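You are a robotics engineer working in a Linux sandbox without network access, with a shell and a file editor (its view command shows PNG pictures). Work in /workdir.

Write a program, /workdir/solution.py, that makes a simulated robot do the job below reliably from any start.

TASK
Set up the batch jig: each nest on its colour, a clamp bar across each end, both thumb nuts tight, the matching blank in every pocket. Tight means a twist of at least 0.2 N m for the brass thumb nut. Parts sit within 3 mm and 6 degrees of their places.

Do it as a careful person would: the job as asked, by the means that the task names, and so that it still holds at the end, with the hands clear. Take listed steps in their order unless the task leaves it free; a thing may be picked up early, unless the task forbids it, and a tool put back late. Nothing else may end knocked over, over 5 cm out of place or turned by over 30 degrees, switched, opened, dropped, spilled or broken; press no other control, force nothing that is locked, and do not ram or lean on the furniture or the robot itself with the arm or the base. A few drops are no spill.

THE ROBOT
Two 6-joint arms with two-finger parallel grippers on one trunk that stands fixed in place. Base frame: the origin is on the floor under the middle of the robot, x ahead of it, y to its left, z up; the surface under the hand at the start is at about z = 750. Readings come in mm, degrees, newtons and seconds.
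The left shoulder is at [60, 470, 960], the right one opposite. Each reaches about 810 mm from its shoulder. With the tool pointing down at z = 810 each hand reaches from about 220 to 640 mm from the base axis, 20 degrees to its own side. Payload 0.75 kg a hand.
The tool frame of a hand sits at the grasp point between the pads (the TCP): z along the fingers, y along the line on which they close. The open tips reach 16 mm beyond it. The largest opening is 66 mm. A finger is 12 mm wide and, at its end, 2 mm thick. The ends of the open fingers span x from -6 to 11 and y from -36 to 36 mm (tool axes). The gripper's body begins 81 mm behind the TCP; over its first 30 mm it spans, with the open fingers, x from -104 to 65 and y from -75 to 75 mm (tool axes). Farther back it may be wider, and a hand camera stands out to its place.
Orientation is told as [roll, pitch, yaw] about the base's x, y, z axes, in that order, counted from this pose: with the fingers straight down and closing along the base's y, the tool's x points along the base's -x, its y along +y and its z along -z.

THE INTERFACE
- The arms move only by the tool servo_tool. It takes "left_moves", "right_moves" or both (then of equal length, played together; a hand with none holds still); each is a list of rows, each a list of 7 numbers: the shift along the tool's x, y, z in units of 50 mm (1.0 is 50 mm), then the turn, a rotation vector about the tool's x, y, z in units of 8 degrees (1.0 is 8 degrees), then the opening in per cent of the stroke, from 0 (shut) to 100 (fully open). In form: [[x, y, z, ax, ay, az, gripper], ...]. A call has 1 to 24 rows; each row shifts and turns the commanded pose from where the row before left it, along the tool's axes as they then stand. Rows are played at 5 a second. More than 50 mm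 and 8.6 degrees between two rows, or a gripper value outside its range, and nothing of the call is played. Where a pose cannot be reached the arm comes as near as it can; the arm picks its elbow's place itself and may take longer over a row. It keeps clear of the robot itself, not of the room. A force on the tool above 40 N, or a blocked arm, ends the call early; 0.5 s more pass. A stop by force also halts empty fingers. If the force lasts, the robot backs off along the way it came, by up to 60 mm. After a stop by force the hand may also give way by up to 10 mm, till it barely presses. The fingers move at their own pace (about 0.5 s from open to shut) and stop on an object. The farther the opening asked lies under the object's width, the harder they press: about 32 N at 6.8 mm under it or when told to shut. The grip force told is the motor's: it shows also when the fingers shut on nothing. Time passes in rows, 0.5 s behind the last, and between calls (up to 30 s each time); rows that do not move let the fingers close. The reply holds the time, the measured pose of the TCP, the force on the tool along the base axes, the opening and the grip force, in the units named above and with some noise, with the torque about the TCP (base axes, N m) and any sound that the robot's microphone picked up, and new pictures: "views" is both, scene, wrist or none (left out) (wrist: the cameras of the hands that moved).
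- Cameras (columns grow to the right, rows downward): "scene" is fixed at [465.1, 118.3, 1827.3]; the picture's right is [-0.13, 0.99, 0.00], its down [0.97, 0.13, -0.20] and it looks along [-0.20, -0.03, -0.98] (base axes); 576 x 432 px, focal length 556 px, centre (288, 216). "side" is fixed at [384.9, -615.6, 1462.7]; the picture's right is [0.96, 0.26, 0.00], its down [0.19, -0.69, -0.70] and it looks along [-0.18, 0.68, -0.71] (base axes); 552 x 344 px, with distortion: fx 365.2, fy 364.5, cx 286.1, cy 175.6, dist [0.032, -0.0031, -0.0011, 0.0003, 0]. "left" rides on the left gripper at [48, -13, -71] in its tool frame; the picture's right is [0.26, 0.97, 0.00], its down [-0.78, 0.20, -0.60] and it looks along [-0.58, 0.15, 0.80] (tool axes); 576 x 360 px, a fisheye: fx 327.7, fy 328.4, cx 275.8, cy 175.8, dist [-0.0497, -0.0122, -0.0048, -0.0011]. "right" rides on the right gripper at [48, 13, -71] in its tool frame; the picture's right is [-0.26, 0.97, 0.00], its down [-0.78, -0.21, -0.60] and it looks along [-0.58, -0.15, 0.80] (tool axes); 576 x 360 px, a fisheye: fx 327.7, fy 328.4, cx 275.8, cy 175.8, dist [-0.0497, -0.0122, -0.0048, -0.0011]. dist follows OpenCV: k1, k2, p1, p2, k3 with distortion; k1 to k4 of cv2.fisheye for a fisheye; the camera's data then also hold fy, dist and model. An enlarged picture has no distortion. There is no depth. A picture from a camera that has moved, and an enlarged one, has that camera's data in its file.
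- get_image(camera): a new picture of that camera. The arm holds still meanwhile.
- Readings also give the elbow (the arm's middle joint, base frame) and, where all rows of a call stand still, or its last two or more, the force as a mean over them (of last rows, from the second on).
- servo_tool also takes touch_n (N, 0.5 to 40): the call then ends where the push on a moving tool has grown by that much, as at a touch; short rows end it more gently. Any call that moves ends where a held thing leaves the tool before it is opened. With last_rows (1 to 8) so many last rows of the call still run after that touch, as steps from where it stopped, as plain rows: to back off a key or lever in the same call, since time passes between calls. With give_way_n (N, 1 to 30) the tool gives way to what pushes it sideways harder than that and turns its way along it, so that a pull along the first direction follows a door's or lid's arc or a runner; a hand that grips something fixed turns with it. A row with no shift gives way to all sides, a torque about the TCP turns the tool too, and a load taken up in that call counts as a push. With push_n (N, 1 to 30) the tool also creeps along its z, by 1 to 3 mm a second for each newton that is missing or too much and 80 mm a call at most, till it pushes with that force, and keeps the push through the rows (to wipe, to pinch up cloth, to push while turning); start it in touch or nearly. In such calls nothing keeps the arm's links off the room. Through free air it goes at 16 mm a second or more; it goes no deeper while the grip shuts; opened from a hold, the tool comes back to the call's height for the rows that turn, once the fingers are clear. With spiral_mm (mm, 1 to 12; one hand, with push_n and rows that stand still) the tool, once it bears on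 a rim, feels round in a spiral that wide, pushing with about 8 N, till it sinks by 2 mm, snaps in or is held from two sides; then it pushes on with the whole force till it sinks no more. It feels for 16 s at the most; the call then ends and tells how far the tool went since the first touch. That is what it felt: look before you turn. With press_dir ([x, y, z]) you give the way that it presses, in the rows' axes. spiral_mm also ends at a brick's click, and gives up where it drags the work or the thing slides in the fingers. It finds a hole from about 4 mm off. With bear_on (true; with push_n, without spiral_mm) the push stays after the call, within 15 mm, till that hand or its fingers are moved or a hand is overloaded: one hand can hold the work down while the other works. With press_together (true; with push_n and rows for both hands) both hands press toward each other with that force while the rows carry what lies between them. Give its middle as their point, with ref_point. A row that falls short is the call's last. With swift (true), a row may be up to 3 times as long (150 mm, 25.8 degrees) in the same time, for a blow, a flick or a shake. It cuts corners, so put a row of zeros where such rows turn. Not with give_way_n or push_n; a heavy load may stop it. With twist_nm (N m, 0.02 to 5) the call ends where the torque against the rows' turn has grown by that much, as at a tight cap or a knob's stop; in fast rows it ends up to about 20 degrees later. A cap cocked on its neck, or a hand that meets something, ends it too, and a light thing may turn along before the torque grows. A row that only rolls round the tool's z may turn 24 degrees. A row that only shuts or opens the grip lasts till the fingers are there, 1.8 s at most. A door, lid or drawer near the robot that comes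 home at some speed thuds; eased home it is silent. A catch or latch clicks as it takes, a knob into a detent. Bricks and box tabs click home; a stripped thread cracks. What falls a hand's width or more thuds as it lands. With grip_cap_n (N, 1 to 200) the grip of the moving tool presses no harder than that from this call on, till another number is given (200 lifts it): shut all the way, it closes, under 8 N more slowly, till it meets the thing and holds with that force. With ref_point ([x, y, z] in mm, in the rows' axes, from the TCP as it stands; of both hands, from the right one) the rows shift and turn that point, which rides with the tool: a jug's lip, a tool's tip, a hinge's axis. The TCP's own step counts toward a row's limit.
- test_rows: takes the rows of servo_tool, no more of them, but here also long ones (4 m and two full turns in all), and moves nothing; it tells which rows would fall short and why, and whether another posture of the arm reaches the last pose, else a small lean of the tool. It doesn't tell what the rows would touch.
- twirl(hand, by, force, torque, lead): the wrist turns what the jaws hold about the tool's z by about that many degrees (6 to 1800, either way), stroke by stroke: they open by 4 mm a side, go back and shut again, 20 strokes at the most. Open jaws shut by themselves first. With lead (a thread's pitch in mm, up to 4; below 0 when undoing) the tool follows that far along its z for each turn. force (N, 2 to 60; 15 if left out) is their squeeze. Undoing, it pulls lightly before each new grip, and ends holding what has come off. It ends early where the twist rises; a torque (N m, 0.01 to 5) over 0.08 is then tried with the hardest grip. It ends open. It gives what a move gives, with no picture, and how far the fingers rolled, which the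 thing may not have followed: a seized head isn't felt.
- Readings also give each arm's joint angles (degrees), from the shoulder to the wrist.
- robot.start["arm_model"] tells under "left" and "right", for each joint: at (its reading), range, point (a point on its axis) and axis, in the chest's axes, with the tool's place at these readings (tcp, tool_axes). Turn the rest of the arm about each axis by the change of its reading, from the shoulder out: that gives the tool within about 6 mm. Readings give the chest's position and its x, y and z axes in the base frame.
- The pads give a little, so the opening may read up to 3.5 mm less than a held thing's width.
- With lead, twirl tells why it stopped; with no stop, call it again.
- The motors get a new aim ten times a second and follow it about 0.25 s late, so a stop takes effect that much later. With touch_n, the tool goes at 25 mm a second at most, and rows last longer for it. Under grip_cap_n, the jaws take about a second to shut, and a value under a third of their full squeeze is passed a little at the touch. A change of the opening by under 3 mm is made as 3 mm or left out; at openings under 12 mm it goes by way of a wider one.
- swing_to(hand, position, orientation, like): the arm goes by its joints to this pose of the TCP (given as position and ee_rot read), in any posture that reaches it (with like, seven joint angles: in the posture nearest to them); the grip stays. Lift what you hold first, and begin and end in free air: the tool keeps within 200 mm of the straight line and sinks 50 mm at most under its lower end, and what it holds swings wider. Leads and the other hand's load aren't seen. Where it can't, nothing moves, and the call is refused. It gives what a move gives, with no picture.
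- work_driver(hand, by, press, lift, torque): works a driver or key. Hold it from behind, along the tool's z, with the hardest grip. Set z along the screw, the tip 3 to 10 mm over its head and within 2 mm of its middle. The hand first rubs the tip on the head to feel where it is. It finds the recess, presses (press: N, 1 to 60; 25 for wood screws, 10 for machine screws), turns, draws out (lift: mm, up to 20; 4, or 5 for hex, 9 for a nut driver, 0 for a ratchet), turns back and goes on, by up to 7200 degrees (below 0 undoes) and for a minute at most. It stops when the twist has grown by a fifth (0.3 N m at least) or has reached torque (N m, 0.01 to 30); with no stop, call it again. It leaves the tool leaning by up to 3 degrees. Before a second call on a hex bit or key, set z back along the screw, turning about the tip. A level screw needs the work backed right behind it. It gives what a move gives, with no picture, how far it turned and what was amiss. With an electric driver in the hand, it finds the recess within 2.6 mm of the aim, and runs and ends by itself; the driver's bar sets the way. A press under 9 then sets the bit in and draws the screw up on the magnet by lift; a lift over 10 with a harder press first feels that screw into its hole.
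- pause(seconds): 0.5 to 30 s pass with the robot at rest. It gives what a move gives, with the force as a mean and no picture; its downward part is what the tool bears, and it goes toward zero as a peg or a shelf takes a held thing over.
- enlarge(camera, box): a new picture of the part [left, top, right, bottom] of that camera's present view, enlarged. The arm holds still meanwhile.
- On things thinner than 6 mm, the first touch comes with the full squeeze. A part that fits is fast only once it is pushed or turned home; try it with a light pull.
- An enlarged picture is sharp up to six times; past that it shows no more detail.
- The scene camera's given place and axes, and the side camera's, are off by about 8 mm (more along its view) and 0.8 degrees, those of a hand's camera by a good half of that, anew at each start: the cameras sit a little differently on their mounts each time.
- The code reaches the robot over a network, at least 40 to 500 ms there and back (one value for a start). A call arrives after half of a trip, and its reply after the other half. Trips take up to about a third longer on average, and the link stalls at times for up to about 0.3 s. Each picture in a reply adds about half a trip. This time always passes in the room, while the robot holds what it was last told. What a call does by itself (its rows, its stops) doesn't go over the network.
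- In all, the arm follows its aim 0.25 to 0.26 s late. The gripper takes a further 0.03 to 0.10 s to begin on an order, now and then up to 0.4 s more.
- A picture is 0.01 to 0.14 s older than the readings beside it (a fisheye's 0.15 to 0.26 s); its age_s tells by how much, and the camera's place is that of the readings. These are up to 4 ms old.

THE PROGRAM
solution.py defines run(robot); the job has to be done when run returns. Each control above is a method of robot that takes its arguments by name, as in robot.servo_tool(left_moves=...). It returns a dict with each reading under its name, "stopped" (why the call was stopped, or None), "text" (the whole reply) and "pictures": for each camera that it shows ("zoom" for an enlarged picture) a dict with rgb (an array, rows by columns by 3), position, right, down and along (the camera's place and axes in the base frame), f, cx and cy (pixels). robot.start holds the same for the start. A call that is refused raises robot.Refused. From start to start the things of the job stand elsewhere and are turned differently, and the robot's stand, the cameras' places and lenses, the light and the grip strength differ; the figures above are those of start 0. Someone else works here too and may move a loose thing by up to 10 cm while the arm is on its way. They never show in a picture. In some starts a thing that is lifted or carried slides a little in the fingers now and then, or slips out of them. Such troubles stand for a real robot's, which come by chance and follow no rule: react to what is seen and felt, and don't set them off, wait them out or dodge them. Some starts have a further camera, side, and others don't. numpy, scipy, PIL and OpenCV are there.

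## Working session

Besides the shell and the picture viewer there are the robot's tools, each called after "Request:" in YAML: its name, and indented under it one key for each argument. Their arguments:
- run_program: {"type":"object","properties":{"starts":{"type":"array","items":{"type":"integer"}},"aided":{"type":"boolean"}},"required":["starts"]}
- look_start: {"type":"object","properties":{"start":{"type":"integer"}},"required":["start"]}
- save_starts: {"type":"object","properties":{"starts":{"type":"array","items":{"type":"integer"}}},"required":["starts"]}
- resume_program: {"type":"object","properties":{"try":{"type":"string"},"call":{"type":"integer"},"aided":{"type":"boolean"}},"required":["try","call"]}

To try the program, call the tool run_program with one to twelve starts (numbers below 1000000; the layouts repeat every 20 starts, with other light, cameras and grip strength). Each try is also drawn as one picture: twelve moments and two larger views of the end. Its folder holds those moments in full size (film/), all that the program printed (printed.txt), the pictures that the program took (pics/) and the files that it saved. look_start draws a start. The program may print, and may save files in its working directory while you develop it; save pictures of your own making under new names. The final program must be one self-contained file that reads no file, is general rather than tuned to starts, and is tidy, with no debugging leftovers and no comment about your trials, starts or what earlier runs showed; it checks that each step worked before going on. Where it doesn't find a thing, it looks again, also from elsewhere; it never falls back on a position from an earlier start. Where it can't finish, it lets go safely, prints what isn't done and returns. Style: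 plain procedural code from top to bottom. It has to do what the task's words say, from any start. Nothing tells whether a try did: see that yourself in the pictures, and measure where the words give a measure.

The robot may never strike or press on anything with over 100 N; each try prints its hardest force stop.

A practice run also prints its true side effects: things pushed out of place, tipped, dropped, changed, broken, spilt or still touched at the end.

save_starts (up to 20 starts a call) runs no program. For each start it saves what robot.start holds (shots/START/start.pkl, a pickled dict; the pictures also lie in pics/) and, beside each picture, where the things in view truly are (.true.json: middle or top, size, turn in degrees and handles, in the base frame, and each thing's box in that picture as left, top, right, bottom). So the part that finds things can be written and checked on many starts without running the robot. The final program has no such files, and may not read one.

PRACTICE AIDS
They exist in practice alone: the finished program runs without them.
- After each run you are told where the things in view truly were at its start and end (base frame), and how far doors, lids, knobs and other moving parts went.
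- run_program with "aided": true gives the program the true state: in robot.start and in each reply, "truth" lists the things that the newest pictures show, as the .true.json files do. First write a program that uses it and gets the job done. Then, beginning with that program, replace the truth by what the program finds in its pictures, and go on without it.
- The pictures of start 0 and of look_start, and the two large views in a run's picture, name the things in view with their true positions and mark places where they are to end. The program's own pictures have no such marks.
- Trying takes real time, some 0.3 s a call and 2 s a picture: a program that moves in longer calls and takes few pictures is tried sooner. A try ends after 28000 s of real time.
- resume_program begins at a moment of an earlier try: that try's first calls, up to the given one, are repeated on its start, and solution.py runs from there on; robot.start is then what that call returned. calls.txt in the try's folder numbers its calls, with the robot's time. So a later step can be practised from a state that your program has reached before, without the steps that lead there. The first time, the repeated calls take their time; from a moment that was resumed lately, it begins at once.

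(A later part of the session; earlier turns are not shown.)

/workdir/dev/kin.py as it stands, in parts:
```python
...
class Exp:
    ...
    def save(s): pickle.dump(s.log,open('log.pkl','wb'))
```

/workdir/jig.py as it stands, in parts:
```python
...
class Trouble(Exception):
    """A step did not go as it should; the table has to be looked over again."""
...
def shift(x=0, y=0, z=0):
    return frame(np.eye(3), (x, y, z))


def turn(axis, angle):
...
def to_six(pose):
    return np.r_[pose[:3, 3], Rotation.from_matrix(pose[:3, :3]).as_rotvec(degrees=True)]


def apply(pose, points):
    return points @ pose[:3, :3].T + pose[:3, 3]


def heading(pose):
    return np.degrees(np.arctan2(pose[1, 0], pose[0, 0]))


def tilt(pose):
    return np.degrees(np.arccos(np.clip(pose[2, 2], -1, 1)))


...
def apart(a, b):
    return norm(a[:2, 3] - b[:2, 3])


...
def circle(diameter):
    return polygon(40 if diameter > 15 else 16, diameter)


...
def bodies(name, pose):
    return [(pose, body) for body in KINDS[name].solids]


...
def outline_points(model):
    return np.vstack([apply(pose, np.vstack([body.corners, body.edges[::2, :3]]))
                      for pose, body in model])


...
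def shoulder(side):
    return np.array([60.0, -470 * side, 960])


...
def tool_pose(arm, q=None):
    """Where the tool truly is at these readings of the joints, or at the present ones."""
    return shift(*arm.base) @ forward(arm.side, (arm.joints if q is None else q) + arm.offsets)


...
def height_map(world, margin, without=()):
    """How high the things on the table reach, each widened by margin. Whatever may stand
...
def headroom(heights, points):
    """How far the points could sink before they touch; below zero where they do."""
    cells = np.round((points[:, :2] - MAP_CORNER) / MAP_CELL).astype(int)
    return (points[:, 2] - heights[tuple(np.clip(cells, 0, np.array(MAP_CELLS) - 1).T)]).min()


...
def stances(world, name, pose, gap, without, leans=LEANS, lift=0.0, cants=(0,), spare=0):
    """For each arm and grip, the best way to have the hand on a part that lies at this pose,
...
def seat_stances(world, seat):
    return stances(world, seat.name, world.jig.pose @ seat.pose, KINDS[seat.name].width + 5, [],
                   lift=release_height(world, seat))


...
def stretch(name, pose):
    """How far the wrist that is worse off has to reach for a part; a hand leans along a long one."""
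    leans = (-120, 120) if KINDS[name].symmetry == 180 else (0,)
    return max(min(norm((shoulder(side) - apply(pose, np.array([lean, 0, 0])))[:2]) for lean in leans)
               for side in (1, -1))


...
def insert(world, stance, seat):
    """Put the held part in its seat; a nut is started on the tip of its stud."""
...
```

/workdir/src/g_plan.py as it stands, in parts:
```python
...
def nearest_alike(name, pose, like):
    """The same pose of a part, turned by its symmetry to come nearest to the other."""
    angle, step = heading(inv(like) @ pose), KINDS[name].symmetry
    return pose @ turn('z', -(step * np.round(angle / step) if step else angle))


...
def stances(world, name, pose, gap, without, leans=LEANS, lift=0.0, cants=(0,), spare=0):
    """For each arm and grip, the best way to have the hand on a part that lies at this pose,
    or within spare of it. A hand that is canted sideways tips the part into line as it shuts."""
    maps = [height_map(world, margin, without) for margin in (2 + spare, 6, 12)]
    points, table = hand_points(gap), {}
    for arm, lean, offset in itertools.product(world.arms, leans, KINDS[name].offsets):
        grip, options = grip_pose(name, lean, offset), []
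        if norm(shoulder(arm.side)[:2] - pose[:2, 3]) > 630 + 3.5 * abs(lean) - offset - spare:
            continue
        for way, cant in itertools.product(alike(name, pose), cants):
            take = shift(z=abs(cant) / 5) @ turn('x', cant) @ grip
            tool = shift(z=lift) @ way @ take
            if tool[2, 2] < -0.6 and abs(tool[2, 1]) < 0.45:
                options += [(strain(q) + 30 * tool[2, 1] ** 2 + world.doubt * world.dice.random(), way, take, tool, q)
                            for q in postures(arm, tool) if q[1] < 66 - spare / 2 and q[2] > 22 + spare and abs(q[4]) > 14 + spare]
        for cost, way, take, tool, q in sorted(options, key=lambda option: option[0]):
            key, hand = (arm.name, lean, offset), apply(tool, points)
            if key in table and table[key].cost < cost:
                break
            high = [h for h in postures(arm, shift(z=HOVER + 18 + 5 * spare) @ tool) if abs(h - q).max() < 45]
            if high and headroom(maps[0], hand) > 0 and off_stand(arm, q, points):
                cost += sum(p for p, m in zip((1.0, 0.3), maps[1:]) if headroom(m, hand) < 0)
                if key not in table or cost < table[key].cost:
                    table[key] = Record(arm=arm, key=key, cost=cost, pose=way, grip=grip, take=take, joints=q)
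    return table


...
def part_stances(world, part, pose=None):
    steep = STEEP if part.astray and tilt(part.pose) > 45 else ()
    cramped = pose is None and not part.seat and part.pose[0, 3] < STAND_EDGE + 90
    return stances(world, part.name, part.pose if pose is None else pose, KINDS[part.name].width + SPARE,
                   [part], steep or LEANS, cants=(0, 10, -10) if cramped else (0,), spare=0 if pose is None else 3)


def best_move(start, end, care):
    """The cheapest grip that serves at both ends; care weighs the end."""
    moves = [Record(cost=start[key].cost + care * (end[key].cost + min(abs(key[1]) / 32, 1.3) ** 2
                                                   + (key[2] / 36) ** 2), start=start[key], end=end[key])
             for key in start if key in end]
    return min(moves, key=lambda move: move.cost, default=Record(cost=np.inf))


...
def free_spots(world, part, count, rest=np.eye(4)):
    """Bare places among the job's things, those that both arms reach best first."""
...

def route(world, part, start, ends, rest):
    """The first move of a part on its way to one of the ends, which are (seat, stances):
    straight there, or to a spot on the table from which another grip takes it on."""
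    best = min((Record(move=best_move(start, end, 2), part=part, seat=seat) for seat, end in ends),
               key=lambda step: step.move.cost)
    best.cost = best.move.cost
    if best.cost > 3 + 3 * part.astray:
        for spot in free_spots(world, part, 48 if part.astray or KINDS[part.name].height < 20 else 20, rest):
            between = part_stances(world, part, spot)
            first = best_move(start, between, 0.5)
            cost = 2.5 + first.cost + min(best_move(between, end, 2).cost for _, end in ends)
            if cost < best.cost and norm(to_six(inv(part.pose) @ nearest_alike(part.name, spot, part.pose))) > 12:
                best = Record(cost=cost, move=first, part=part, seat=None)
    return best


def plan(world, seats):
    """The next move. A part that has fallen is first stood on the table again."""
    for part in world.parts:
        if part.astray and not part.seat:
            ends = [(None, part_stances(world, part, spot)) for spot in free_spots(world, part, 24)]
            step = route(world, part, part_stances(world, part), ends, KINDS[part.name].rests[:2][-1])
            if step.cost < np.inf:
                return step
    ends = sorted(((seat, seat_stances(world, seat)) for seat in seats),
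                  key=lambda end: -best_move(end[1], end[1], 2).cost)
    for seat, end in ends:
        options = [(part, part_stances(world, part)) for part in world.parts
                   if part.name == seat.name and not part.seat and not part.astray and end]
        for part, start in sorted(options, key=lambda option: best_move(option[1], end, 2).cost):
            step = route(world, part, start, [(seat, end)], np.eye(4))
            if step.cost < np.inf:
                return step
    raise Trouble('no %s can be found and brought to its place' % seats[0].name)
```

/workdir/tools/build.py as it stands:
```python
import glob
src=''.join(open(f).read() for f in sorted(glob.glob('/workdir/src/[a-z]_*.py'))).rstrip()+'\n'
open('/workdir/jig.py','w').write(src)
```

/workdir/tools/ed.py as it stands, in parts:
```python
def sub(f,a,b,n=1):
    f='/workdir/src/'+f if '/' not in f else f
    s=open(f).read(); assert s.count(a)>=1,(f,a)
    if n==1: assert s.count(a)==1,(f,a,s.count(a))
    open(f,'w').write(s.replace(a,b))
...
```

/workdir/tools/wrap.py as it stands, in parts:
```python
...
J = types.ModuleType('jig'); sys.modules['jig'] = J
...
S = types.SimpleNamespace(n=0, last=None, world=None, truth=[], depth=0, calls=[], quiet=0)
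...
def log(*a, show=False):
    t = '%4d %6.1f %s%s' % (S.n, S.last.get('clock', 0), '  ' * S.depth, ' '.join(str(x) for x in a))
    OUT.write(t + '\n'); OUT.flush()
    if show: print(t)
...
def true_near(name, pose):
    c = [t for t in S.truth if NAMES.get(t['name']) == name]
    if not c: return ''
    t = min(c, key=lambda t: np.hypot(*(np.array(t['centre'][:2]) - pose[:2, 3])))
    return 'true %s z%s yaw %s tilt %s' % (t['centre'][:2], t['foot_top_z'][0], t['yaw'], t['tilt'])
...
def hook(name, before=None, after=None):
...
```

```bash
cd /workdir; cat tools/wrap.py; cat dev_solution.py; cat dev/e18.py; cat tools/an19.py; cat tools/dv.py; cat resume.txt; cat tools/ed.py
```

```text
"""Development wrapper: runs jig.py with logging."""
import sys, os, pickle, time, traceback, types, copy, json
import numpy as np, cv2
np.set_printoptions(precision=2, suppress=True, linewidth=200)
SRC = open('/workdir/jig.py').read()
J = types.ModuleType('jig'); sys.modules['jig'] = J
exec(compile(SRC, 'jig.py', 'exec'), J.__dict__)
NAMES={'jig plate':'jig','red nest':'red nest','green nest':'green nest','blue nest':'blue nest','clamp bar':'bar','brass thumb nut':'nut','brass seal':'seal','copper hexagon':'hexagon','aluminium cube':'cube'}
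S = types.SimpleNamespace(n=0, last=None, world=None, truth=[], depth=0, calls=[], quiet=0)
OUT = open('log.txt', 'w')
def log(*a, show=False):
    t = '%4d %6.1f %s%s' % (S.n, S.last.get('clock', 0), '  ' * S.depth, ' '.join(str(x) for x in a))
    OUT.write(t + '\n'); OUT.flush()
    if show: print(t)
class Proxy:
    def __init__(s, robot): s._r = robot; s.start = robot.start; s.Refused = robot.Refused
    def __getattr__(s, name):
        f = getattr(s._r, name)
        def call(**k):
            t0 = time.time()
            try: r = f(**k)
            except s.Refused as e:
                log('REFUSED', name, {a: np.round(b, 1).tolist() if isinstance(b, list) else b for a, b in k.items()}, str(e)[:200]); raise
            S.n += 1; S.last = dict(S.last, **r); r['real'] = time.time() - t0
            if r.get('pictures') and 'truth' in r: S.truth = r['truth']
            S.calls.append((S.n, name, k, {a: b for a, b in r.items() if a != 'pictures'}))
            if r.get('stopped'): log('STOPPED', name, r['stopped'][:160])
            for line in r.get('text', '').split('\n'):
                if 'sound' in line.lower() or 'heard' in line.lower(): log('SOUND', line[:200])
            return r
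        return call
def snapshot(world):
    robots = world.robot; world.robot = None
    for a in world.arms: a.robot = None
    data = pickle.dumps(world)
    world.robot = robots
    for a in world.arms: a.robot = robots
    return data
def true_near(name, pose):
    c = [t for t in S.truth if NAMES.get(t['name']) == name]
    if not c: return ''
    t = min(c, key=lambda t: np.hypot(*(np.array(t['centre'][:2]) - pose[:2, 3])))
    return 'true %s z%s yaw %s tilt %s' % (t['centre'][:2], t['foot_top_z'][0], t['yaw'], t['tilt'])
def P(pose): return '%s h%.1f t%.1f' % (pose[:3, 3].round(1), J.heading(pose), J.tilt(pose))
def hook(name, before=None, after=None):
    if not hasattr(J, name): return
    f = getattr(J, name)
    def g(*a, **k):
        n0, t0 = S.n, time.process_time()
        if before:
            m = before(*a, **k)
            if m: log(name, m)
        S.depth += 1
        try: r = f(*a, **k)
        except J.Trouble as e:
            if not getattr(e, 'told', 0): e.told = 1; log('TROUBLE in', name, ':', e)
            raise
        finally: S.depth -= 1
        if after:
            m = after(r, *a, **k)
            if m: log(name, '->', m, '(%d calls %.1fs)' % (S.n - n0, time.process_time() - t0) if S.n - n0 > 8 or time.process_time() - t0 > 1.5 else '')
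        return r
    setattr(J, name, g)
os.makedirs('views', exist_ok=True); os.makedirs('ck', exist_ok=True)
def save_view(r, arm=None, *a, **k):
    if S.world is None: return
    if isinstance(arm, Proxy): arm = None
    pic = S.last['pictures']; pic = dict(pic[list(pic)[0]] if len(pic) == 1 or not hasattr(arm, 'name') else pic[arm.name])
    if not hasattr(arm, 'name'): pic = dict(rgb=np.clip(r.rgb, 0, 255).astype(np.uint8), scene=dict(vars(r), rgb=None))
    pic['rgb'] = cv2.imencode('.png', pic['rgb'])[1]
    pickle.dump(dict(pic=pic, arm=getattr(arm, 'name', None), world=snapshot(S.world), truth=S.truth, pose=r.pose), open('views/%04d.pkl' % S.n, 'wb'))
def checkpoint(world, *a, **k):
    S.world = world
    open('ck/%04d.pkl' % S.n, 'wb').write(snapshot(world))
    return ' '
def lean_of(st): return '%s%s q %s' % (st.key, ' cant' if abs(st.take - st.grip).max() > .01 else '', st.joints.round())
def install():
    hook('hand_view', after=save_view); hook('close_view', after=save_view); hook('scene_view', after=save_view)
    hook('survey', checkpoint, lambda r, w: 'jig %s %s\n' % (P(w.jig.pose), true_near('jig', w.jig.pose)) + '\n'.join('      %s %s' % (p.name, P(p.pose)) for p in w.parts if not p.seat))
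    hook('calibrate', after=lambda r, w, a: '%s off %s base %s mount %s' % (a.name, a.offsets, a.base, J.to_six(np.linalg.inv(a.drawn_mount) @ a.mount)))
    hook('adjust_arm', after=lambda r, *a: str(r))
    hook('look_closer', after=lambda r, w, s, *a: '%s %s' % (s, ['%s %.2f %s' % (f.name, f.score, f.pose[:2, 3].round()) for f in r if f.score > .5]))
    hook('plan', checkpoint, lambda r, *a: '%s %s cost %.2f | %s' % (r.part.name, 'SEAT %s' % r.seat.pose[:2, 3] if r.seat else 'STAGE %s' % P(r.move.end.pose), r.cost, lean_of(r.move.end)))
    hook('pick', lambda w, p, st: '%s %s %s' % (p.name, P(st.pose), lean_of(st)), lambda r, w, p, st: '%s gap %.1f' % (r, st.arm.gap))
    hook('locate', after=lambda r, w, a, p, *x: '%s %s %s' % (r, P(p.pose), true_near(p.name, p.pose)))
    hook('approach', after=lambda r, a, pose, *x, **k: 'miss %s' % J.to_six(np.linalg.inv(pose) @ J.tool_pose(a)))
    def lo(a, pose): S.xy = J.tool_pose(a)[:2, 3]
    hook('lower', lo, lambda r, a, pose: 'short %.2f drift %s F %s' % (r, J.tool_pose(a)[:2, 3] - S.xy, S.last[a.name + '_wrist_force']))
    def mh(a, v, *x): S.hold = a.hold
    hook('measure_hold', mh, lambda r, a, v, *x: 'change %s share %.2f gap %.1f %s' % (J.to_six(np.linalg.inv(S.hold) @ a.hold), r or S.fit.share, a.gap, true_near(a.held.name, J.tool_pose(a) @ a.hold)))
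    J.print = lambda *a: log('PRINT', *a)
    f0 = J.fit
    def fit(*a, **k):
        S.fit = f0(*a, **k); return S.fit
    J.fit = fit
    hook('find_jig', after=lambda r, w, a, v, reach, *x: 'reach %s share %.2f n %d moved %s' % (reach, r.share, r.count, J.to_six(np.linalg.inv(w.jig.pose) @ r.pose)) if a.calibrated else '')
    hook('sideways', after=lambda r, a, tool: '%.2f %s' % (r, J.to_six(np.linalg.inv(tool @ a.hold) @ J.tool_pose(a) @ a.hold)))
    hook('seat_sighting', after=lambda r, v, seat, pose, *x: '%s score %.2f share %.2f lie %s %s %s' % (seat.name, r.score, r.share, J.to_six(r.lie), 'IN' if r.seat else 'OUT', true_near(seat.name, pose)))
    hook('insert', lambda *a: ' ', lambda r, *a: 'done'); hook('put_down', lambda *a: ' ', lambda r, *a: 'done')
    hook('tighten', checkpoint, lambda r, *a: 'done'); hook('travel'); hook('inspect', checkpoint); hook('set_aside', lambda *a: ' ')
    hook('free_rolls', after=lambda r, w, st, n: '%s %s' % (r, lean_of(st)))
    def st(a): return 'q5 %.0f M %.2f at %s gap %.1f F %s' % (a.joints[5], -a.moment @ J.tool_pose(a)[:3, 2], J.tool_pose(a)[:3, 3].round(1), a.gap, S.last[a.name + '_wrist_force'])
    hook('take_nut', after=lambda r, a, goal, roll: st(a) + ' off %s' % (J.tool_pose(a) - J.tool_pose(a, goal))[:3, 3])
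    hook('play_rows', after=lambda r, a, rows, **k: st(a) + ' ' + str(k) + ' ' + S.last['text'][:0] if k else '')
    hook('feel_for_pocket', after=lambda r, a, tool: 'moved %s' % (r - tool)[:3, 3])
    hook('wrench', after=lambda r, a: '%.2f' % r)
    hook('swing', after=lambda r, a, q: st(a) if sys._getframe(2).f_code.co_name in ('wrench', 'insert') else '')
def run(robot):
    open('jig_copy.txt', 'w').write(SRC)
    S.last = robot.start; S.truth = robot.start.get('truth', []); install(); t0 = time.time(); p = Proxy(robot)
    try:
        if robot.start['clock'] > 1:
            path = open('/workdir/resume.txt').read().strip(); S.n = int(os.path.basename(path)[:4])
            w = pickle.load(open(path, 'rb')); w.robot = p; S.world = w
            for a in w.arms: a.robot = p
            J.resume(w) if hasattr(J, 'resume') else J.finish(w) if hasattr(J, 'finish') else J.work(w)
        else: J.run(p)
    except Exception:
        log(traceback.format_exc()[-1500:]); print('CRASH', traceback.format_exc()[-150:])
    finally:
        w = S.world
        log('END done %s/16 real %.0fs cpu %.0fs' % (sum(s.done for s in w.seats) if w else 0, time.time() - t0, time.process_time()), show=True)
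        pickle.dump(S.calls, open('calls.pkl', 'wb'))
import sys
sys.path.insert(0, '/workdir/tools')
from wrap import run
import sys; sys.path.insert(0,'/workdir/tools')
import wrap; from wrap import J, log, S, true_near
import numpy as np
from jig import *
ins0=J.insert; cnt=[0]
def tz(arm,pose):
    arm.robot.get_image(camera=arm.name); return true_near('seal',pose)
def insert(world,stance,seat):
    if seat.name!='seal': return ins0(world,stance,seat)
    arm,part=stance.arm,stance.arm.held; mode=cnt[0]%3; cnt[0]+=1
    J.travel(world,arm,raised(arm,stance.joints,HOVER+4))
    tool=J.line_up(world,arm,seat,stance.pose,shift()); home=tool@arm.hold
    for z in (6,2,-1.5): r=J.lower(arm,shift(z=z)@tool); log('z',z,tz(arm,home))
    if tool_pose(arm)[2,3]>tool[2,3]+6:
        tool=J.feel_for_pocket(arm,tool); log('spiral',tz(arm,home)); J.lower(arm,shift(z=-1.5)@tool); log(tz(arm,home))
    log('MODE',mode)
    if mode==0:
        for z in (-5,-9,-13,-17,-21): J.lower(arm,shift(z=z)@tool); log('press',z,tz(arm,home))
        J.lower(arm,tool)
    if mode==1:
        J.lower(arm,shift(z=-4)@tool)
        for a in (10,-10,20,-20,0):
            J.lower(arm,shift(z=-4)@home@turn('z',a)@inv(arm.hold)); log('twist',a,tz(arm,home))
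        J.lower(arm,tool)
    part.pose,arm.held=tool_pose(arm)@arm.hold,None
    J.set_gap(arm,arm.gap+7); log('opened',tz(arm,home)); J.rise(arm,HOVER); log('risen',tz(arm,home))
    if mode==2:
        J.set_gap(arm,0); top=shift(z=12)@tool
        J.approach(arm,shift(z=8)@top)
        for z in (2,-2,-6,-10,-14,-18,-22): J.lower(arm,shift(z=z)@top); log('top press',z,tz(arm,home))
        J.rise(arm,HOVER); log('risen',tz(arm,home))
    J.take_seat(world,part,seat)
J.insert=insert
def work0(world,w=J.work):
    for s in world.seats:
        if s.name not in('red nest','seal'): s.done=True
    w(world)
J.work=work0; J.inspect=lambda w:None
run=wrap.run
from dv import *
W=pickle.load(open('/workdir/view/worlds.pkl','rb')); tot=0;N=0
for s in range(100,120) if len(sys.argv)<2 else map(int,sys.argv[1:]):
    world=W[s]; world.handled=set()
    t0=time.time(); out=[]
    try:
      for n in range(40):
        left=[s_ for s_ in world.seats if not s_.part]
        if not left: break
        b=plan(world,[s_ for s_ in left if s_.stage==left[0].stage]); m=b.move
        lean=m.start.key[1]; out.append('%s%s%s%d/%d%s:%.1f'%(b.part.name[:1] if 'nest' not in b.part.name else b.part.name[0].upper(),'>' if b.seat else '~',m.start.arm.name[0].upper(),lean,-m.start.key[2],'c' if abs(m.start.take-m.start.grip).max()>.01 else '',m.cost))
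        b.part.pose=m.end.pose; tot+=m.cost; N+=1
        if b.seat: b.seat.part=b.part; b.part.seat=b.seat
    except Trouble as e: out.append('TROUBLE %s'%e)
    print(s,'%.0fs'%(time.time()-t0),len(out),' '.join(o for o in out if '~' in o or 'TRO' in o or 'c:' in o or float(o.split(':')[1])>1.5),flush=True)
print(tot,N)
import sys,glob,pickle,json,time; sys.path.insert(0,'/workdir'); sys.path.insert(0,'/workdir/tools')
exec(open('/workdir/tools/build.py').read())
import jig as J
from jig import *
from PIL import Image
np.set_printoptions(precision=2,suppress=True,linewidth=200)
NAMES={'jig plate':'jig','red nest':'red nest','green nest':'green nest','blue nest':'blue nest','clamp bar':'bar','brass thumb nut':'nut','brass seal':'seal','copper hexagon':'hexagon','aluminium cube':'cube'}
def true_things(L):
    return [(NAMES[t['name']],shift(*t['centre'][:2],t['foot_top_z'][0])@turn('z',t['yaw'])) for t in L if t['name'] in NAMES]
def stitched(o):
    d=o['scene']['pictures']['scene']; big=dict(d); H,W=d['rgb'].shape[:2]
    rgb=cv2.resize(d['rgb'],None,fx=3,fy=3,interpolation=cv2.INTER_CUBIC)
    for t in o['tiles']:
        k=3*d['f']/t['f']
        A=np.array([[k,0,3*d['cx']-.5-k*(t['cx']-.5)],[0,k,3*d['cy']-.5-k*(t['cy']-.5)]])
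        cv2.warpAffine(t['rgb'],A,(3*W,3*H),rgb,borderMode=cv2.BORDER_TRANSPARENT)
    big.update(rgb=rgb,f=3*d['f'],cx=3*d['cx'],cy=3*d['cy']); big.pop('fy',None)
    return make_view(big)
def load_survey(s):
    o=pickle.load(open(glob.glob(f'/workdir/runs/02[01]_start{s}/survey.pkl')[0],'rb'))
    return o,stitched(o),true_things(o['scene']['truth'])
def draw(view,items,scale=2,screens=(),box=None):
    im=cv2.resize(np.clip(view.rgb,0,255).astype(np.uint8),None,fx=scale,fy=scale,interpolation=cv2.INTER_CUBIC)
    for model,col in items:
        P,*_=visible_edges(view,model,list(screens))
        for u in (project(view,P)+.5)*scale-.5: cv2.circle(im,(int(u[0]*16),int(u[1]*16)),12,col,-1,cv2.LINE_AA,4)
    if box is not None: im=im[int(box[1]*scale):int(box[3]*scale),int(box[0]*scale):int(box[2]*scale)]
    return im
def sheet(ims,cols,out='/workdir/view/a.png'):
    h=max(i.shape[0] for i in ims); w=max(i.shape[1] for i in ims); M=np.zeros((h*((len(ims)+cols-1)//cols),w*cols,3),np.uint8)
    for k,i in enumerate(ims): M[h*(k//cols):h*(k//cols)+i.shape[0],w*(k%cols):w*(k%cols)+i.shape[1]]=i
    Image.fromarray(M).save(out)
def label(im,t):
    im=np.ascontiguousarray(im); cv2.putText(im,t,(3,12),0,.42,(0,0,0),3); cv2.putText(im,t,(3,12),0,.42,(255,255,0),1); return im
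def rundir(run):
    import os
    return f'/workdir/runs/{run}' if os.path.isdir(f'/workdir/runs/{run}') else glob.glob(f'/workdir/runs/{run}*')[0]
def load_view(run,n):
    d=pickle.load(open(rundir(run)+'/views/%04d.pkl'%n,'rb'))
    pic=dict(d['pic']); pic['rgb']=cv2.imdecode(pic['rgb'],1); w=pickle.loads(d['world'])
    if 'scene' in pic: v=Record(**dict(pic['scene'],rgb=pic['rgb'].astype(np.float32)))
    else: v=make_view(pic,d['pose'])
    arm=next((a for a in w.arms if a.name==d['arm']),None)
    return v,w,arm,d['truth']
def views_of(run): return sorted(int(f[-8:-4]) for f in glob.glob(rundir(run)+'/views/*.pkl'))
def boxof(v,model,m=25):
    u=project(v,outline_points(model)); lo=np.maximum(u.min(0)-m,0); hi=np.minimum(u.max(0)+m,v.rgb.shape[1::-1]); return [*lo,*hi]
/workdir/runs/023_start7/ck/0163.pkl
def sub(f,a,b,n=1):
    f='/workdir/src/'+f if '/' not in f else f
    s=open(f).read(); assert s.count(a)>=1,(f,a)
    if n==1: assert s.count(a)==1,(f,a,s.count(a))
    open(f,'w').write(s.replace(a,b))
def between(f,a,b,new):
    """replace from the line starting with a up to (not including) b"""
    f='/workdir/src/'+f if '/' not in f else f
    s=open(f).read(); i=s.index(a); j=s.index(b,i+1) if b else len(s)
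    open(f,'w').write(s[:i]+new+s[j:])
```

```bash
cd /workdir; cat tools/an46.py; cat tools/layouts.py; ls shots | head -50; ls runs | tail -40; ls view
```

```text
from dv import *
w=pickle.load(open('runs/029_start5/ck/0447.pkl','rb'))
print(w.bounds,[a.base for a in w.arms],[ (p.name,p.pose[:2,3].round(),round(heading(p.pose))) for p in w.parts if not p.seat])
seat=[s for s in w.seats if not s.done][0]
end=seat_stances(w,seat)
part=[p for p in w.parts if p.name=='bar' and not p.seat][0]
for pose in (part.pose,shift(460.4,-94.6,750)@turn('z',135)):
  for sp in (0,1,2,3):
    st=stances(w,'bar',pose,32,[part],spare=sp); print(sp,{k:(round(v.cost,1),v.joints[1:3].round()) for k,v in st.items() if k[0]=='left'})
sp=free_spots(w,part,48)
for s in sp[:24]:
    print(s[:2,3].round(),round(heading(s)),round(stretch('bar',s)),[{k[1:]:round(v.cost,1) for k,v in stances(w,'bar',s,32,[part],spare=x).items() if k[0]=='left'} for x in (0,3)])
import json,glob,pickle,numpy as np
for i in range(20):
    T={}
    for f in glob.glob(f'shots/{i}/pics/*.true.json'):
        for t in json.load(open(f))['things']:
            T[(t['name'],tuple(t['centre']))]=t
    s=pickle.load(open(f'shots/{i}/start.pkl','rb'))
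    print('==',i,len(T),list(s['pictures']), 'scene',s['pictures']['scene']['position'],s['pictures']['scene']['f'],s['pictures']['scene']['rgb'].shape, s['pictures']['scene'].get('model'), 'L',s['left_position'],'R',s['right_position'], s['chest position'])
    by={}
    for (n,c),t in T.items(): by.setdefault(n,[]).append(t)
    print('  '+'; '.join(n.split()[-1][:3]+('' if 'nest' not in n else n[0])+' '+' '.join('(%d,%d,%d|%d)'%(*t['centre'],t['yaw']) if 'jig' in n else '(%d,%d|%d)'%(*t['centre'][:2],t['yaw']) for t in v) for n,v in sorted(by.items())))
    print('  ',{tuple(v[0]['size']) for v in by.values()} if i<3 else '')
0
1
10
11
12
13
14
15
16
17
18
19
2
3
4
5
6
7
8
9
021_start111
021_start112
021_start113
021_start114
021_start115
021_start116
021_start117
021_start118
021_start119
022_start7
023_start7
024_start7
025_start11
025_start12
025_start4
025_start7
026_start0
026_start1
026_start10
026_start2
026_start3
026_start4
026_start6
026_start7
026_start8
026_start9
027_start14
028_start14
029_start11
029_start12
029_start13
029_start14
029_start15
029_start16
029_start17
029_start18
029_start19
029_start5
030_start13
030_start18
a.png
aimdata.pkl
aims.pkl
an44.pkl
b.png
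cands.pkl
holds.pkl
jr.pkl
p1.txt
p2.txt
rows.pkl
scenes0.png
scenes12.png
scenes16.png
scenes4.png
scenes8.png
worlds.pkl
```

```bash
cd /workdir; cat > tools/an47.py <<'E'
from dv import *
W=pickle.load(open('/workdir/view/worlds.pkl','rb'))
w=W[105]
print(w.bounds, w.jig.pose[:3,3], heading(w.jig.pose))
for p in w.parts: print(p.name,p.pose[:2,3].round(),round(heading(p.pose)))
im=np.full((700,1400,3),255,np.uint8)
def px(p): return np.c_[700-p[:,1]*1.2, 700-(p[:,0]-100)*1.2].astype(np.int32)
for t in [w.jig]+w.parts:
    for pose,b in bodies(t.name,t.pose):
        cv2.polylines(im,[cv2.convexHull(px(apply(pose,b.corners)))],True,(0,0,0),1)
    cv2.putText(im,t.name,tuple(int(v) for v in px(t.pose[None,:3,3])[0]),0,.4,(200,0,0),1)
for side in (1,-1):
  for r in (580,630,700):
    c=px(shoulder(side)[None])[0]; cv2.circle(im,(int(c[0]),int(c[1])),int(r*1.2),(0,0,255),1)
Image.fromarray(im).save('view/a.png')
E
python tools/an47.py; cat runs/029_start5/log.txt | grep -E "plan|TROUBLE|PRINT|END" | head -60
```

```text
(array([ 387.22, -497.13]), array([623.34, 401.29])) [540.  40. 750.] -90.0
red nest [528. 290.] 1
seal [ 546. -190.] 145
seal [416. 142.] -108
seal [ 467. -176.] 37
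blue nest [502. 377.] 176
cube [415. -17.] -13
cube [ 439. -274.] -36
cube [413.  57.] -11
green nest [511. 209.] -1
hexagon [ 583. -486.] 24
hexagon [398. -95.] 166
hexagon [ 494. -246.] -3
bar [ 526. -332.] -5
bar [ 465. -388.] -179
nut [ 414. -174.] -156
nut [ 476. -461.] 1
 113  190.4 plan  
 113  190.4 plan -> green nest SEAT [ 0. 45.] cost 11.34 | ('left', 35, -45) q [ 27.  65.  41.  35.  60. -76.] (0 calls 1.6s)
 169  261.3 plan  
 169  261.3 plan -> red nest SEAT [  0. -45.] cost 0.53 | ('left', -16, 0) q [ 41.  58.  51.  13.  60. 126.] 
 260  364.5 plan  
 260  364.5 plan -> blue nest SEAT [0. 0.] cost 1.81 | ('left', -29, 0) q [ 35.  61.  47.  26.  58. 114.] 
 305  417.7 plan  
 305  417.7 plan -> bar SEAT [84.  0.] cost 2.13 | ('right', -16, -22) q [  48.   61.   42.  -16.   66. -130.] 
 334  456.1 plan  
 334  456.1 plan -> bar STAGE [460.4 -94.6 750. ] h-45.0 t0.0 cost 9.37 | ('right', 0, 0) q [44. 53. 63. -3. 65. 86.] (0 calls 2.3s)
 355  486.0 plan  
 355  486.0 plan -> bar STAGE [460.4 -94.6 750. ] h135.0 t0.0 cost 9.41 | ('right', 0, -22) q [ 42.  53.  63.  -3.  65. -95.] (0 calls 2.5s)
 373  511.2 plan  
 373  511.2 plan -> bar STAGE [460.4 -94.6 750. ] h135.0 t0.0 cost 9.41 | ('right', 0, -22) q [ 42.  53.  63.  -3.  65. -95.] (0 calls 2.4s)
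 391  533.8 plan  
 391  533.8 plan -> bar STAGE [460.4 -94.6 750. ] h135.0 t0.0 cost 9.41 | ('right', 0, -22) q [ 42.  53.  63.  -3.  65. -95.] (0 calls 2.5s)
 413  561.7 plan  
 413  561.7 plan -> bar STAGE [460.4 -94.6 750. ] h135.0 t0.0 cost 9.41 | ('right', 0, -22) q [ 42.  53.  63.  -3.  65. -95.] (0 calls 2.5s)
 431  584.9 plan  
 431  584.9 plan -> bar STAGE [460.4 -94.6 750. ] h135.0 t0.0 cost 9.41 | ('right', 0, -22) q [ 42.  53.  63.  -3.  65. -95.] (0 calls 2.4s)
 447  606.4 plan  
 447  606.4 plan -> bar STAGE [460.4 -94.6 750. ] h135.0 t0.0 cost 9.41 | ('right', 0, -22) q [ 42.  53.  63.  -3.  65. -95.] (0 calls 2.6s)
 467  631.7 plan  
 467  631.7 plan -> bar STAGE [460.4 -94.6 750. ] h135.0 t0.0 cost 9.41 | ('right', 0, -22) q [ 42.  53.  63.  -3.  65. -95.] (0 calls 2.5s)
 485  655.4 plan  
 485  655.4 plan -> bar STAGE [448.4 217.4 750. ] h30.0 t0.0 cost 5.97 | ('left', -29, -40) q [20. 55. 64. 21. 80. 44.] (0 calls 2.5s)
 511  696.5 plan  
 511  696.5 plan -> bar SEAT [-84.   0.] cost 0.74 | ('left', 8, 0) q [37. 56. 51. -6. 66. 40.] 
 540  733.8 plan  
 540  733.8 plan -> nut SEAT [84.  0.] cost 0.53 | ('right', 16, 0) q [43. 60. 40. -3. 65. -5.] 
 816 1089.9   TROUBLE in tighten : the nut does not get tight
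 816 1089.9 PRINT Looking again: the nut does not get tight
1040 1380.0   TROUBLE in tighten : the nut does not get tight
1040 1380.0 PRINT Looking again: the nut does not get tight
1114 1473.3 plan  
1114 1473.3 plan -> nut STAGE [412.4 109.4 750. ] h-105.0 t0.0 cost 3.31 | ('right', -29, 0) q [ 57.  62.  48.  10.  44. 152.] 
1134 1501.3 plan  
1134 1501.3 plan -> nut SEAT [-84.   0.] cost 0.23 | ('left', 8, 0) q [39. 57. 43. -8. 76. 70.] 
1239 1689.5 plan  
1239 1689.5 plan -> cube SEAT [47.  0.] cost 7.79 | ('right', 40, 0) q [ 36.  63.  47.  37.  53. -75.] 
1327 1814.3   TROUBLE in insert : the jig is not where it was
1327 1814.3 PRINT Looking again: the jig is not where it was
1361 1858.1     TROUBLE in put_down : the cube finds no ground
1361 1858.1 PRINT Looking again: the cube finds no ground
1389 1893.4     TROUBLE in put_down : the cube finds no ground
1389 1893.4 PRINT Looking again: the cube finds no ground
1412 1922.3     TROUBLE in put_down : the cube finds no ground
1412 1922.3 PRINT Looking again: the cube finds no ground
1435 1951.3     TROUBLE in put_down : the cube finds no ground
1435 1951.3 PRINT Looking again: the cube finds no ground
1458 1980.5     TROUBLE in put_down : the cube finds no ground
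1458 1980.5 PRINT Looking again: the cube finds no ground
1559 2119.0     TROUBLE in put_down : the cube finds no ground
1559 2119.0 PRINT Looking again: the cube finds no ground
1582 2148.3     TROUBLE in put_down : the cube finds no ground
1582 2148.3 PRINT Looking again: the cube finds no ground
1596 2167.2     TROUBLE in put_down : the cube finds no ground
1596 2167.2 PRINT While clearing up: the cube finds no ground
1599 2172.4 PRINT Not done: seal, seal, seal, hexagon, hexagon, hexagon, cube, cube, cube
1599 2172.4 END done 7/16 real 4037s cpu 128s
```

View /workdir/view/a.png

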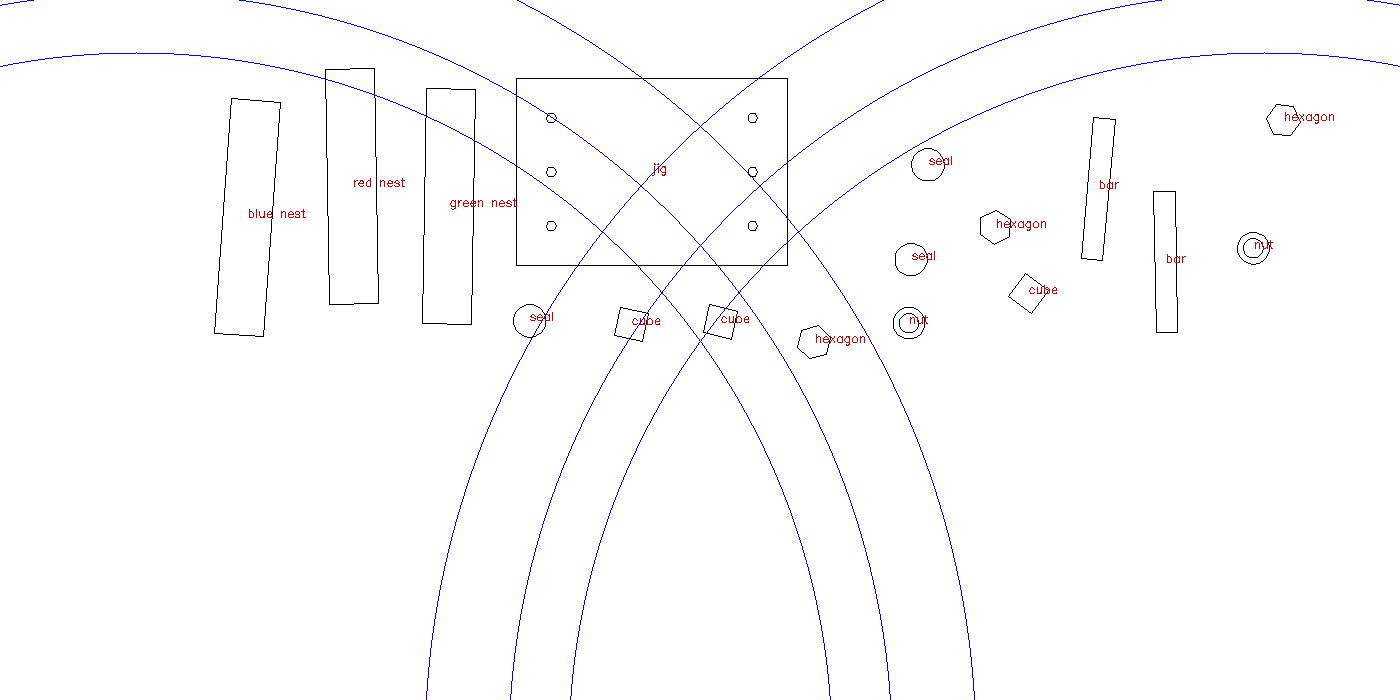

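```bash
cd /workdir; cat > /tmp/e.py <<'E'
import sys; sys.path.insert(0,'/workdir/tools')
from ed import *
sub('g_plan.py',"> 630 + 3.5 * abs(lean) - offset - spare:","> 645 + 3.5 * abs(lean) - offset:")
between('g_plan.py','def route(','def plan(','''def route(world, part, start, ends, rest):
    """The first move of a part on its way to one of the ends, which are (seat, stances):
    straight there, or to a spot on the table from which another grip takes it on. Failing
    that, it is at least brought within reach of an arm that can get to the end."""
    best = min((Record(move=best_move(start, end, 2), part=part, seat=seat) for seat, end in ends),
               key=lambda step: step.move.cost)
    best.cost = best.move.cost
    needed = {key[0] for _, end in ends for key in end} - {key[0] for key in start}
    if best.cost > 3 + 3 * part.astray:
        for spot in free_spots(world, part, 48 if part.astray or KINDS[part.name].height < 20 else 20, rest):
            between = part_stances(world, part, spot)
            first = best_move(start, between, 0.5)
            cost = 2.5 + first.cost + min([best_move(between, end, 2).cost for _, end in ends]
                                          + [8 + between[key].cost for key in between if key[0] in needed])
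            if cost < best.cost and norm(to_six(inv(part.pose) @ nearest_alike(part.name, spot, part.pose))) > 12:
                best = Record(cost=cost, move=first, part=part, seat=None)
    return best


''')
E
python /tmp/e.py; python tools/an19.py 105; sed -i 's/or float(o.split/or len(sys.argv)==2 or float(o.split/' tools/an19.py; python tools/an19.py 105
```

```text
105 4s 5 G>L-29/70:12.8 B>L-29/0:2.0 TROUBLE no bar can be found and brought to its place
16.64754821200511 4
105 4s 5 G>L-29/70:12.8 R>L-16/0:0.5 B>L-29/0:2.0 b>R-16/22:1.3 TROUBLE no bar can be found and brought to its place
16.64754821200511 4
```

```bash
cd /workdir; cat > tools/an48.py <<'E'
from dv import *
W=pickle.load(open('/workdir/view/worlds.pkl','rb'))
world=W[105]; world.handled=set()
for n in range(4):
    left=[s_ for s_ in world.seats if not s_.part]
    b=plan(world,[s_ for s_ in left if s_.stage==left[0].stage]); m=b.move
    b.part.pose=m.end.pose; b.seat.part=b.part; b.part.seat=b.seat
w=world
seat=[s for s in w.seats if not s.part][0]
end=seat_stances(w,seat); print({k:round(v.cost,1) for k,v in end.items()})
part=[p for p in w.parts if p.name=='bar' and not p.seat][0]
print(part.pose[:2,3],w.bounds)
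for s in free_spots(w,part,48)[:14]:
    print(s[:2,3].round(),round(heading(s)),round(stretch('bar',s)),[{k[1:]:round(v.cost,1) for k,v in stances(w,'bar',s,32,[part],spare=x).items() if k[0]=='left'} for x in (0,3)])
E
python tools/an48.py
```

```text
{('left', 0, 0): np.float64(0.8), ('left', 0, -22): np.float64(0.0), ('left', 0, -40): np.float64(0.3), ('left', 8, 0): np.float64(0.3), ('left', 8, -22): np.float64(0.0), ('left', 8, -40): np.float64(0.3), ('left', -8, 0): np.float64(0.3), ('left', -8, -22): np.float64(0.0), ('left', -8, -40): np.float64(0.3), ('left', 16, 0): np.float64(0.3), ('left', 16, -22): np.float64(0.0), ('left', 16, -40): np.float64(0.3), ('left', -16, 0): np.float64(0.3), ('left', -16, -22): np.float64(0.0), ('left', -16, -40): np.float64(0.3), ('left', 23, 0): np.float64(0.3), ('left', 23, -22): np.float64(0.0), ('left', 23, -40): np.float64(0.3), ('left', -23, 0): np.float64(0.3), ('left', -23, -22): np.float64(0.3), ('left', -23, -40): np.float64(0.3), ('left', 29, 0): np.float64(0.4), ('left', 29, -22): np.float64(0.1), ('left', 29, -40): np.float64(0.4), ('left', -29, 0): np.float64(0.4), ('left', -29, -22): np.float64(0.4), ('left', -29, -40): np.float64(0.4), ('left', 35, 0): np.float64(0.5), ('left', 35, -22): np.float64(0.5), ('left', 35, -40): np.float64(0.6), ('left', 40, 0): np.float64(0.7), ('left', 40, -22): np.float64(0.7), ('left', 40, -40): np.float64(0.7)}
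[ 526. -332.] (array([ 387.22, -497.13]), array([623.34, 401.29]))
[ 459. -101.] 135 579 [{(-23, -40): np.float64(2.3), (-29, -40): np.float64(1.8), (35, -40): np.float64(1.9)}, {}]
[ 483. -113.] 150 613 [{(35, -40): np.float64(2.6)}, {}]
[ 483. -101.] 165 621 [{}, {}]
[ 519. -125.] 150 642 [{}, {}]
[ 471. -137.] 165 647 [{}, {}]
[ 519. -113.] 165 650 [{}, {}]
[ 495. -101.] 0 652 [{}, {}]
[ 555. -125.] 150 663 [{}, {}]
[ 447. -137.] 0 663 [{}, {}]
[ 555. -137.] 135 664 [{}, {}]
[ 555. -113.] 165 670 [{}, {}]
[ 507. -149.] 90 670 [{}, {}]
[411. 235.] 75 670 [{(0, 0): np.float64(0.0), (0, -22): np.float64(0.0), (0, -40): np.float64(0.0), (8, 0): np.float64(0.0), (8, -22): np.float64(0.0), (8, -40): np.float64(0.0), (-8, 0): np.float64(0.0), (-8, -22): np.float64(0.0), (-8, -40): np.float64(0.0), (16, 0): np.float64(0.0), (16, -22): np.float64(0.0), (16, -40): np.float64(0.0), (-16, 0): np.float64(0.0), (-16, -22): np.float64(0.0), (-16, -40): np.float64(0.0), (23, 0): np.float64(0.0), (23, -22): np.float64(0.0), (23, -40): np.float64(0.0), (-23, 0): np.float64(0.0), (-23, -22): np.float64(0.0), (-23, -40): np.float64(0.1), (29, 0): np.float64(0.1), (29, -22): np.float64(0.1), (29, -40): np.float64(0.1), (-29, 0): np.float64(0.1), (-29, -22): np.float64(0.1), (-29, -40): np.float64(0.1), (35, 0): np.float64(0.1), (35, -22): np.float64(0.1), (35, -40): np.float64(0.2), (40, 0): np.float64(0.1), (40, -22): np.float64(0.1), (40, -40): np.float64(0.2)}, {(0, 0): np.float64(0.0), (0, -22): np.float64(0.0), (0, -40): np.float64(0.0), (8, 0): np.float64(0.0), (8, -22): np.float64(0.0), (8, -40): np.float64(0.0), (-8, 0): np.float64(0.0), (-8, -22): np.float64(0.0), (-8, -40): np.float64(0.0), (16, 0): np.float64(0.0), (16, -22): np.float64(0.0), (16, -40): np.float64(0.0), (-16, 0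): np.float64(0.0), (-16, -22): np.float64(0.0), (-16, -40): np.float64(0.0), (23, 0): np.float64(0.0), (23, -22): np.float64(0.0), (23, -40): np.float64(0.0), (-23, 0): np.float64(0.0), (-23, -22): np.float64(0.0), (-23, -40): np.float64(0.1), (29, 0): np.float64(0.1), (29, -22): np.float64(0.1), (29, -40): np.float64(0.1), (-29, 0): np.float64(0.1), (-29, -22): np.float64(0.1), (-29, -40): np.float64(0.1), (35, 0): np.float64(0.1), (35, -22): np.float64(0.1), (35, -40): np.float64(0.2), (40, 0): np.float64(0.1), (40, -22): np.float64(0.1), (40, -40): np.float64(0.2)}]
[ 531. -101.] 0 670 [{}, {}]
```

```bash
cd /workdir; cat > /tmp/e.py <<'E'
import sys; sys.path.insert(0,'/workdir/tools')
from ed import *
between('g_plan.py','def free_spots(',None,'''def free_spots(world, part, count, rest=np.eye(4), beyond=0):
    """Bare places among the job's things, those that both arms reach best first."""
    heights, (low, high) = height_map(world, 12, [part]), world.bounds
    points, spots = outline_points(bodies(part.name, shift(z=0.5) @ rest)), []
    symmetry = 360 if 45 < tilt(rest) < 135 else KINDS[part.name].symmetry
    angles = range(0, symmetry or 1, 45 if symmetry in (90, 360) else 15 if symmetry == 180 else 30)
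    places = [(shift(x, y, TABLE) @ turn('z', angle), angle) for angle in angles
              for x in np.arange(low[0], high[0], 12) for y in np.arange(low[1], high[1], 12)]
    for pose, angle in sorted(places, key=lambda place: stretch(part.name, place[0])):
        body = apply(pose, points)
        if (body[:, :2] > low).all() and (body[:, :2] < high).all() and headroom(heights, body) > 0 \\
                and stretch(part.name, pose) > beyond and all(a != angle or apart(other, pose) > 35 for other, a in spots):
            spots.append((pose, angle))
            if len(spots) == count:
                break
    return [pose @ rest for pose, _ in spots]


def route(world, part, start, ends, rest=np.eye(4)):
    """The first move of a part on its way to one of the ends, which are (seat, stances):
    straight there, or to a spot on the table from which another grip takes it on."""
    best = min((Record(move=best_move(start, end, 2), part=part, seat=seat) for seat, end in ends),
               key=lambda step: step.move.cost)
    best.cost = best.move.cost
    if best.cost > 3 + 3 * part.astray:
        for spot in free_spots(world, part, 48 if part.astray or KINDS[part.name].height < 20 else 20, rest):
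            between = part_stances(world, part, spot)
            first = best_move(start, between, 0.5)
            cost = 2.5 + first.cost + min(best_move(between, end, 2).cost for _, end in ends)
            if cost < best.cost and norm(to_six(inv(part.pose) @ nearest_alike(part.name, spot, part.pose))) > 12:
                best = Record(cost=cost, move=first, part=part, seat=None)
    return best


def route_to_table(world, part, beyond=0):
    ends = [(None, part_stances(world, part, spot)) for spot in free_spots(world, part, 24, beyond=beyond)]
    return route(world, part, part_stances(world, part), ends or [(None, {})],
                 KINDS[part.name].rests[:1 + part.astray][-1])


def possible_steps(world, seats):
    """Moves in the order in which they are preferred: to stand a fallen part up again, to fill
    the hardest seat, and to make room where parts pass from one arm to the other."""
    loose = [part for part in world.parts if not part.seat]
    yield from (route_to_table(world, part) for part in loose if part.astray)
    ends = sorted(((seat, seat_stances(world, seat)) for seat in seats),
                  key=lambda end: -best_move(end[1], end[1], 2).cost)
    for seat, end in ends:
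        options = [(part, part_stances(world, part)) for part in loose
                   if part.name == seat.name and not part.astray and end]
        for part, start in sorted(options, key=lambda option: best_move(option[1], end, 2).cost):
            yield route(world, part, start, [(seat, end)])
    if any(part.name == seat.name for part in loose for seat in seats):
        yield from (route_to_table(world, part, 700) for part in sorted(loose, key=lambda p: stretch(p.name, p.pose))
                    if stretch(part.name, part.pose) < 660)


def plan(world, seats):
    for step in possible_steps(world, seats):
        if step.cost < np.inf:
            return step
    raise Trouble('no %s can be found and brought to its place' % seats[0].name)


''')
E
python /tmp/e.py; python tools/an19.py 105
```

```text
105 15s 23 G>L-29/70:12.8 R>L-16/0:0.5 B>L-29/0:2.0 b>R-16/22:1.3 c~R0/0:0.0 b~R0/0:0.0 b>L-8/22:1.1 n>R16/0:0.5 n~R-8/0:0.0 n>L8/0:0.1 c>R40/0:8.1 h>L40/0:5.7 h~R0/0:0.0 h>L23/0:1.6 h~R0/0:0.0 h>L29/0:4.4 c>L-23/0:1.5 c~R0/0:0.0 c>L16/0:1.1 s>L23/0:1.1 s~R-8/0:0.1 s>L0/0:0.6 s>R29/0:2.3
44.97218722958325 23
```

```bash
cd /workdir; cat > /tmp/e.py <<'E'
import sys; sys.path.insert(0,'/workdir/tools')
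from ed import *
f='/workdir/tools/wrap.py'
sub(f," hook('close_view', after=save_view);","")
sub(f,"    hook('wrench', after","""    hook('twist_home', after=lambda r, a: S.last['text'][:160].replace('\\n', ' '))
    hook('push_in', after=lambda r, a, seat, tool: '%s z %.1f' % (r, J.tool_pose(a)[2, 3] - tool[2, 3]))
    hook('glide', after=lambda r, a, way: '%d rows, off %s gap %.1f' % (len(way), (a.joints - way[-1]).round(1), a.gap))
    def tv(w, a, q, *x): S.glided = S.n; S.q0 = a.joints; S.ng = sum(c[1] == 'servo_tool' for c in S.calls)
    hook('travel', tv, lambda r, w, a, q, *x: 'NO GLIDE %s %s -> %s' % (a.held.name, S.q0.round(), q.round()) if a.held and S.ng == sum(c[1] == 'servo_tool' for c in S.calls) else '')
    hook('wrench', after""")
sub(f," hook('travel'); hook('inspect'"," hook('inspect'")
E
python /tmp/e.py; python tools/build.py
cat > dev/e19.py <<'E'
import sys; sys.path.insert(0,'/workdir/tools')
import wrap; from wrap import J, log, S, true_near
import numpy as np
from jig import *
def tz(arm):
    arm.robot.get_image(camera=arm.name); return true_near('seal',tool_pose(arm)@arm.hold)
th=J.twist_home
def twist_home(arm):
    log('BEFORE',tz(arm),tool_pose(arm)[:3,3]); th(arm); log('AFTER',tz(arm),tool_pose(arm)[:3,3])
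J.twist_home=twist_home
def work0(world,w=J.work):
    for s in world.seats:
        if s.name not in('red nest','seal'): s.done=True
    w(world)
J.work=work0; J.inspect=lambda w:None
run=wrap.run
E
cat > solution.py <<'E'
import sys
sys.path.insert(0, '/workdir/dev')
from e19 import run
E
```

```text
(no output)
```

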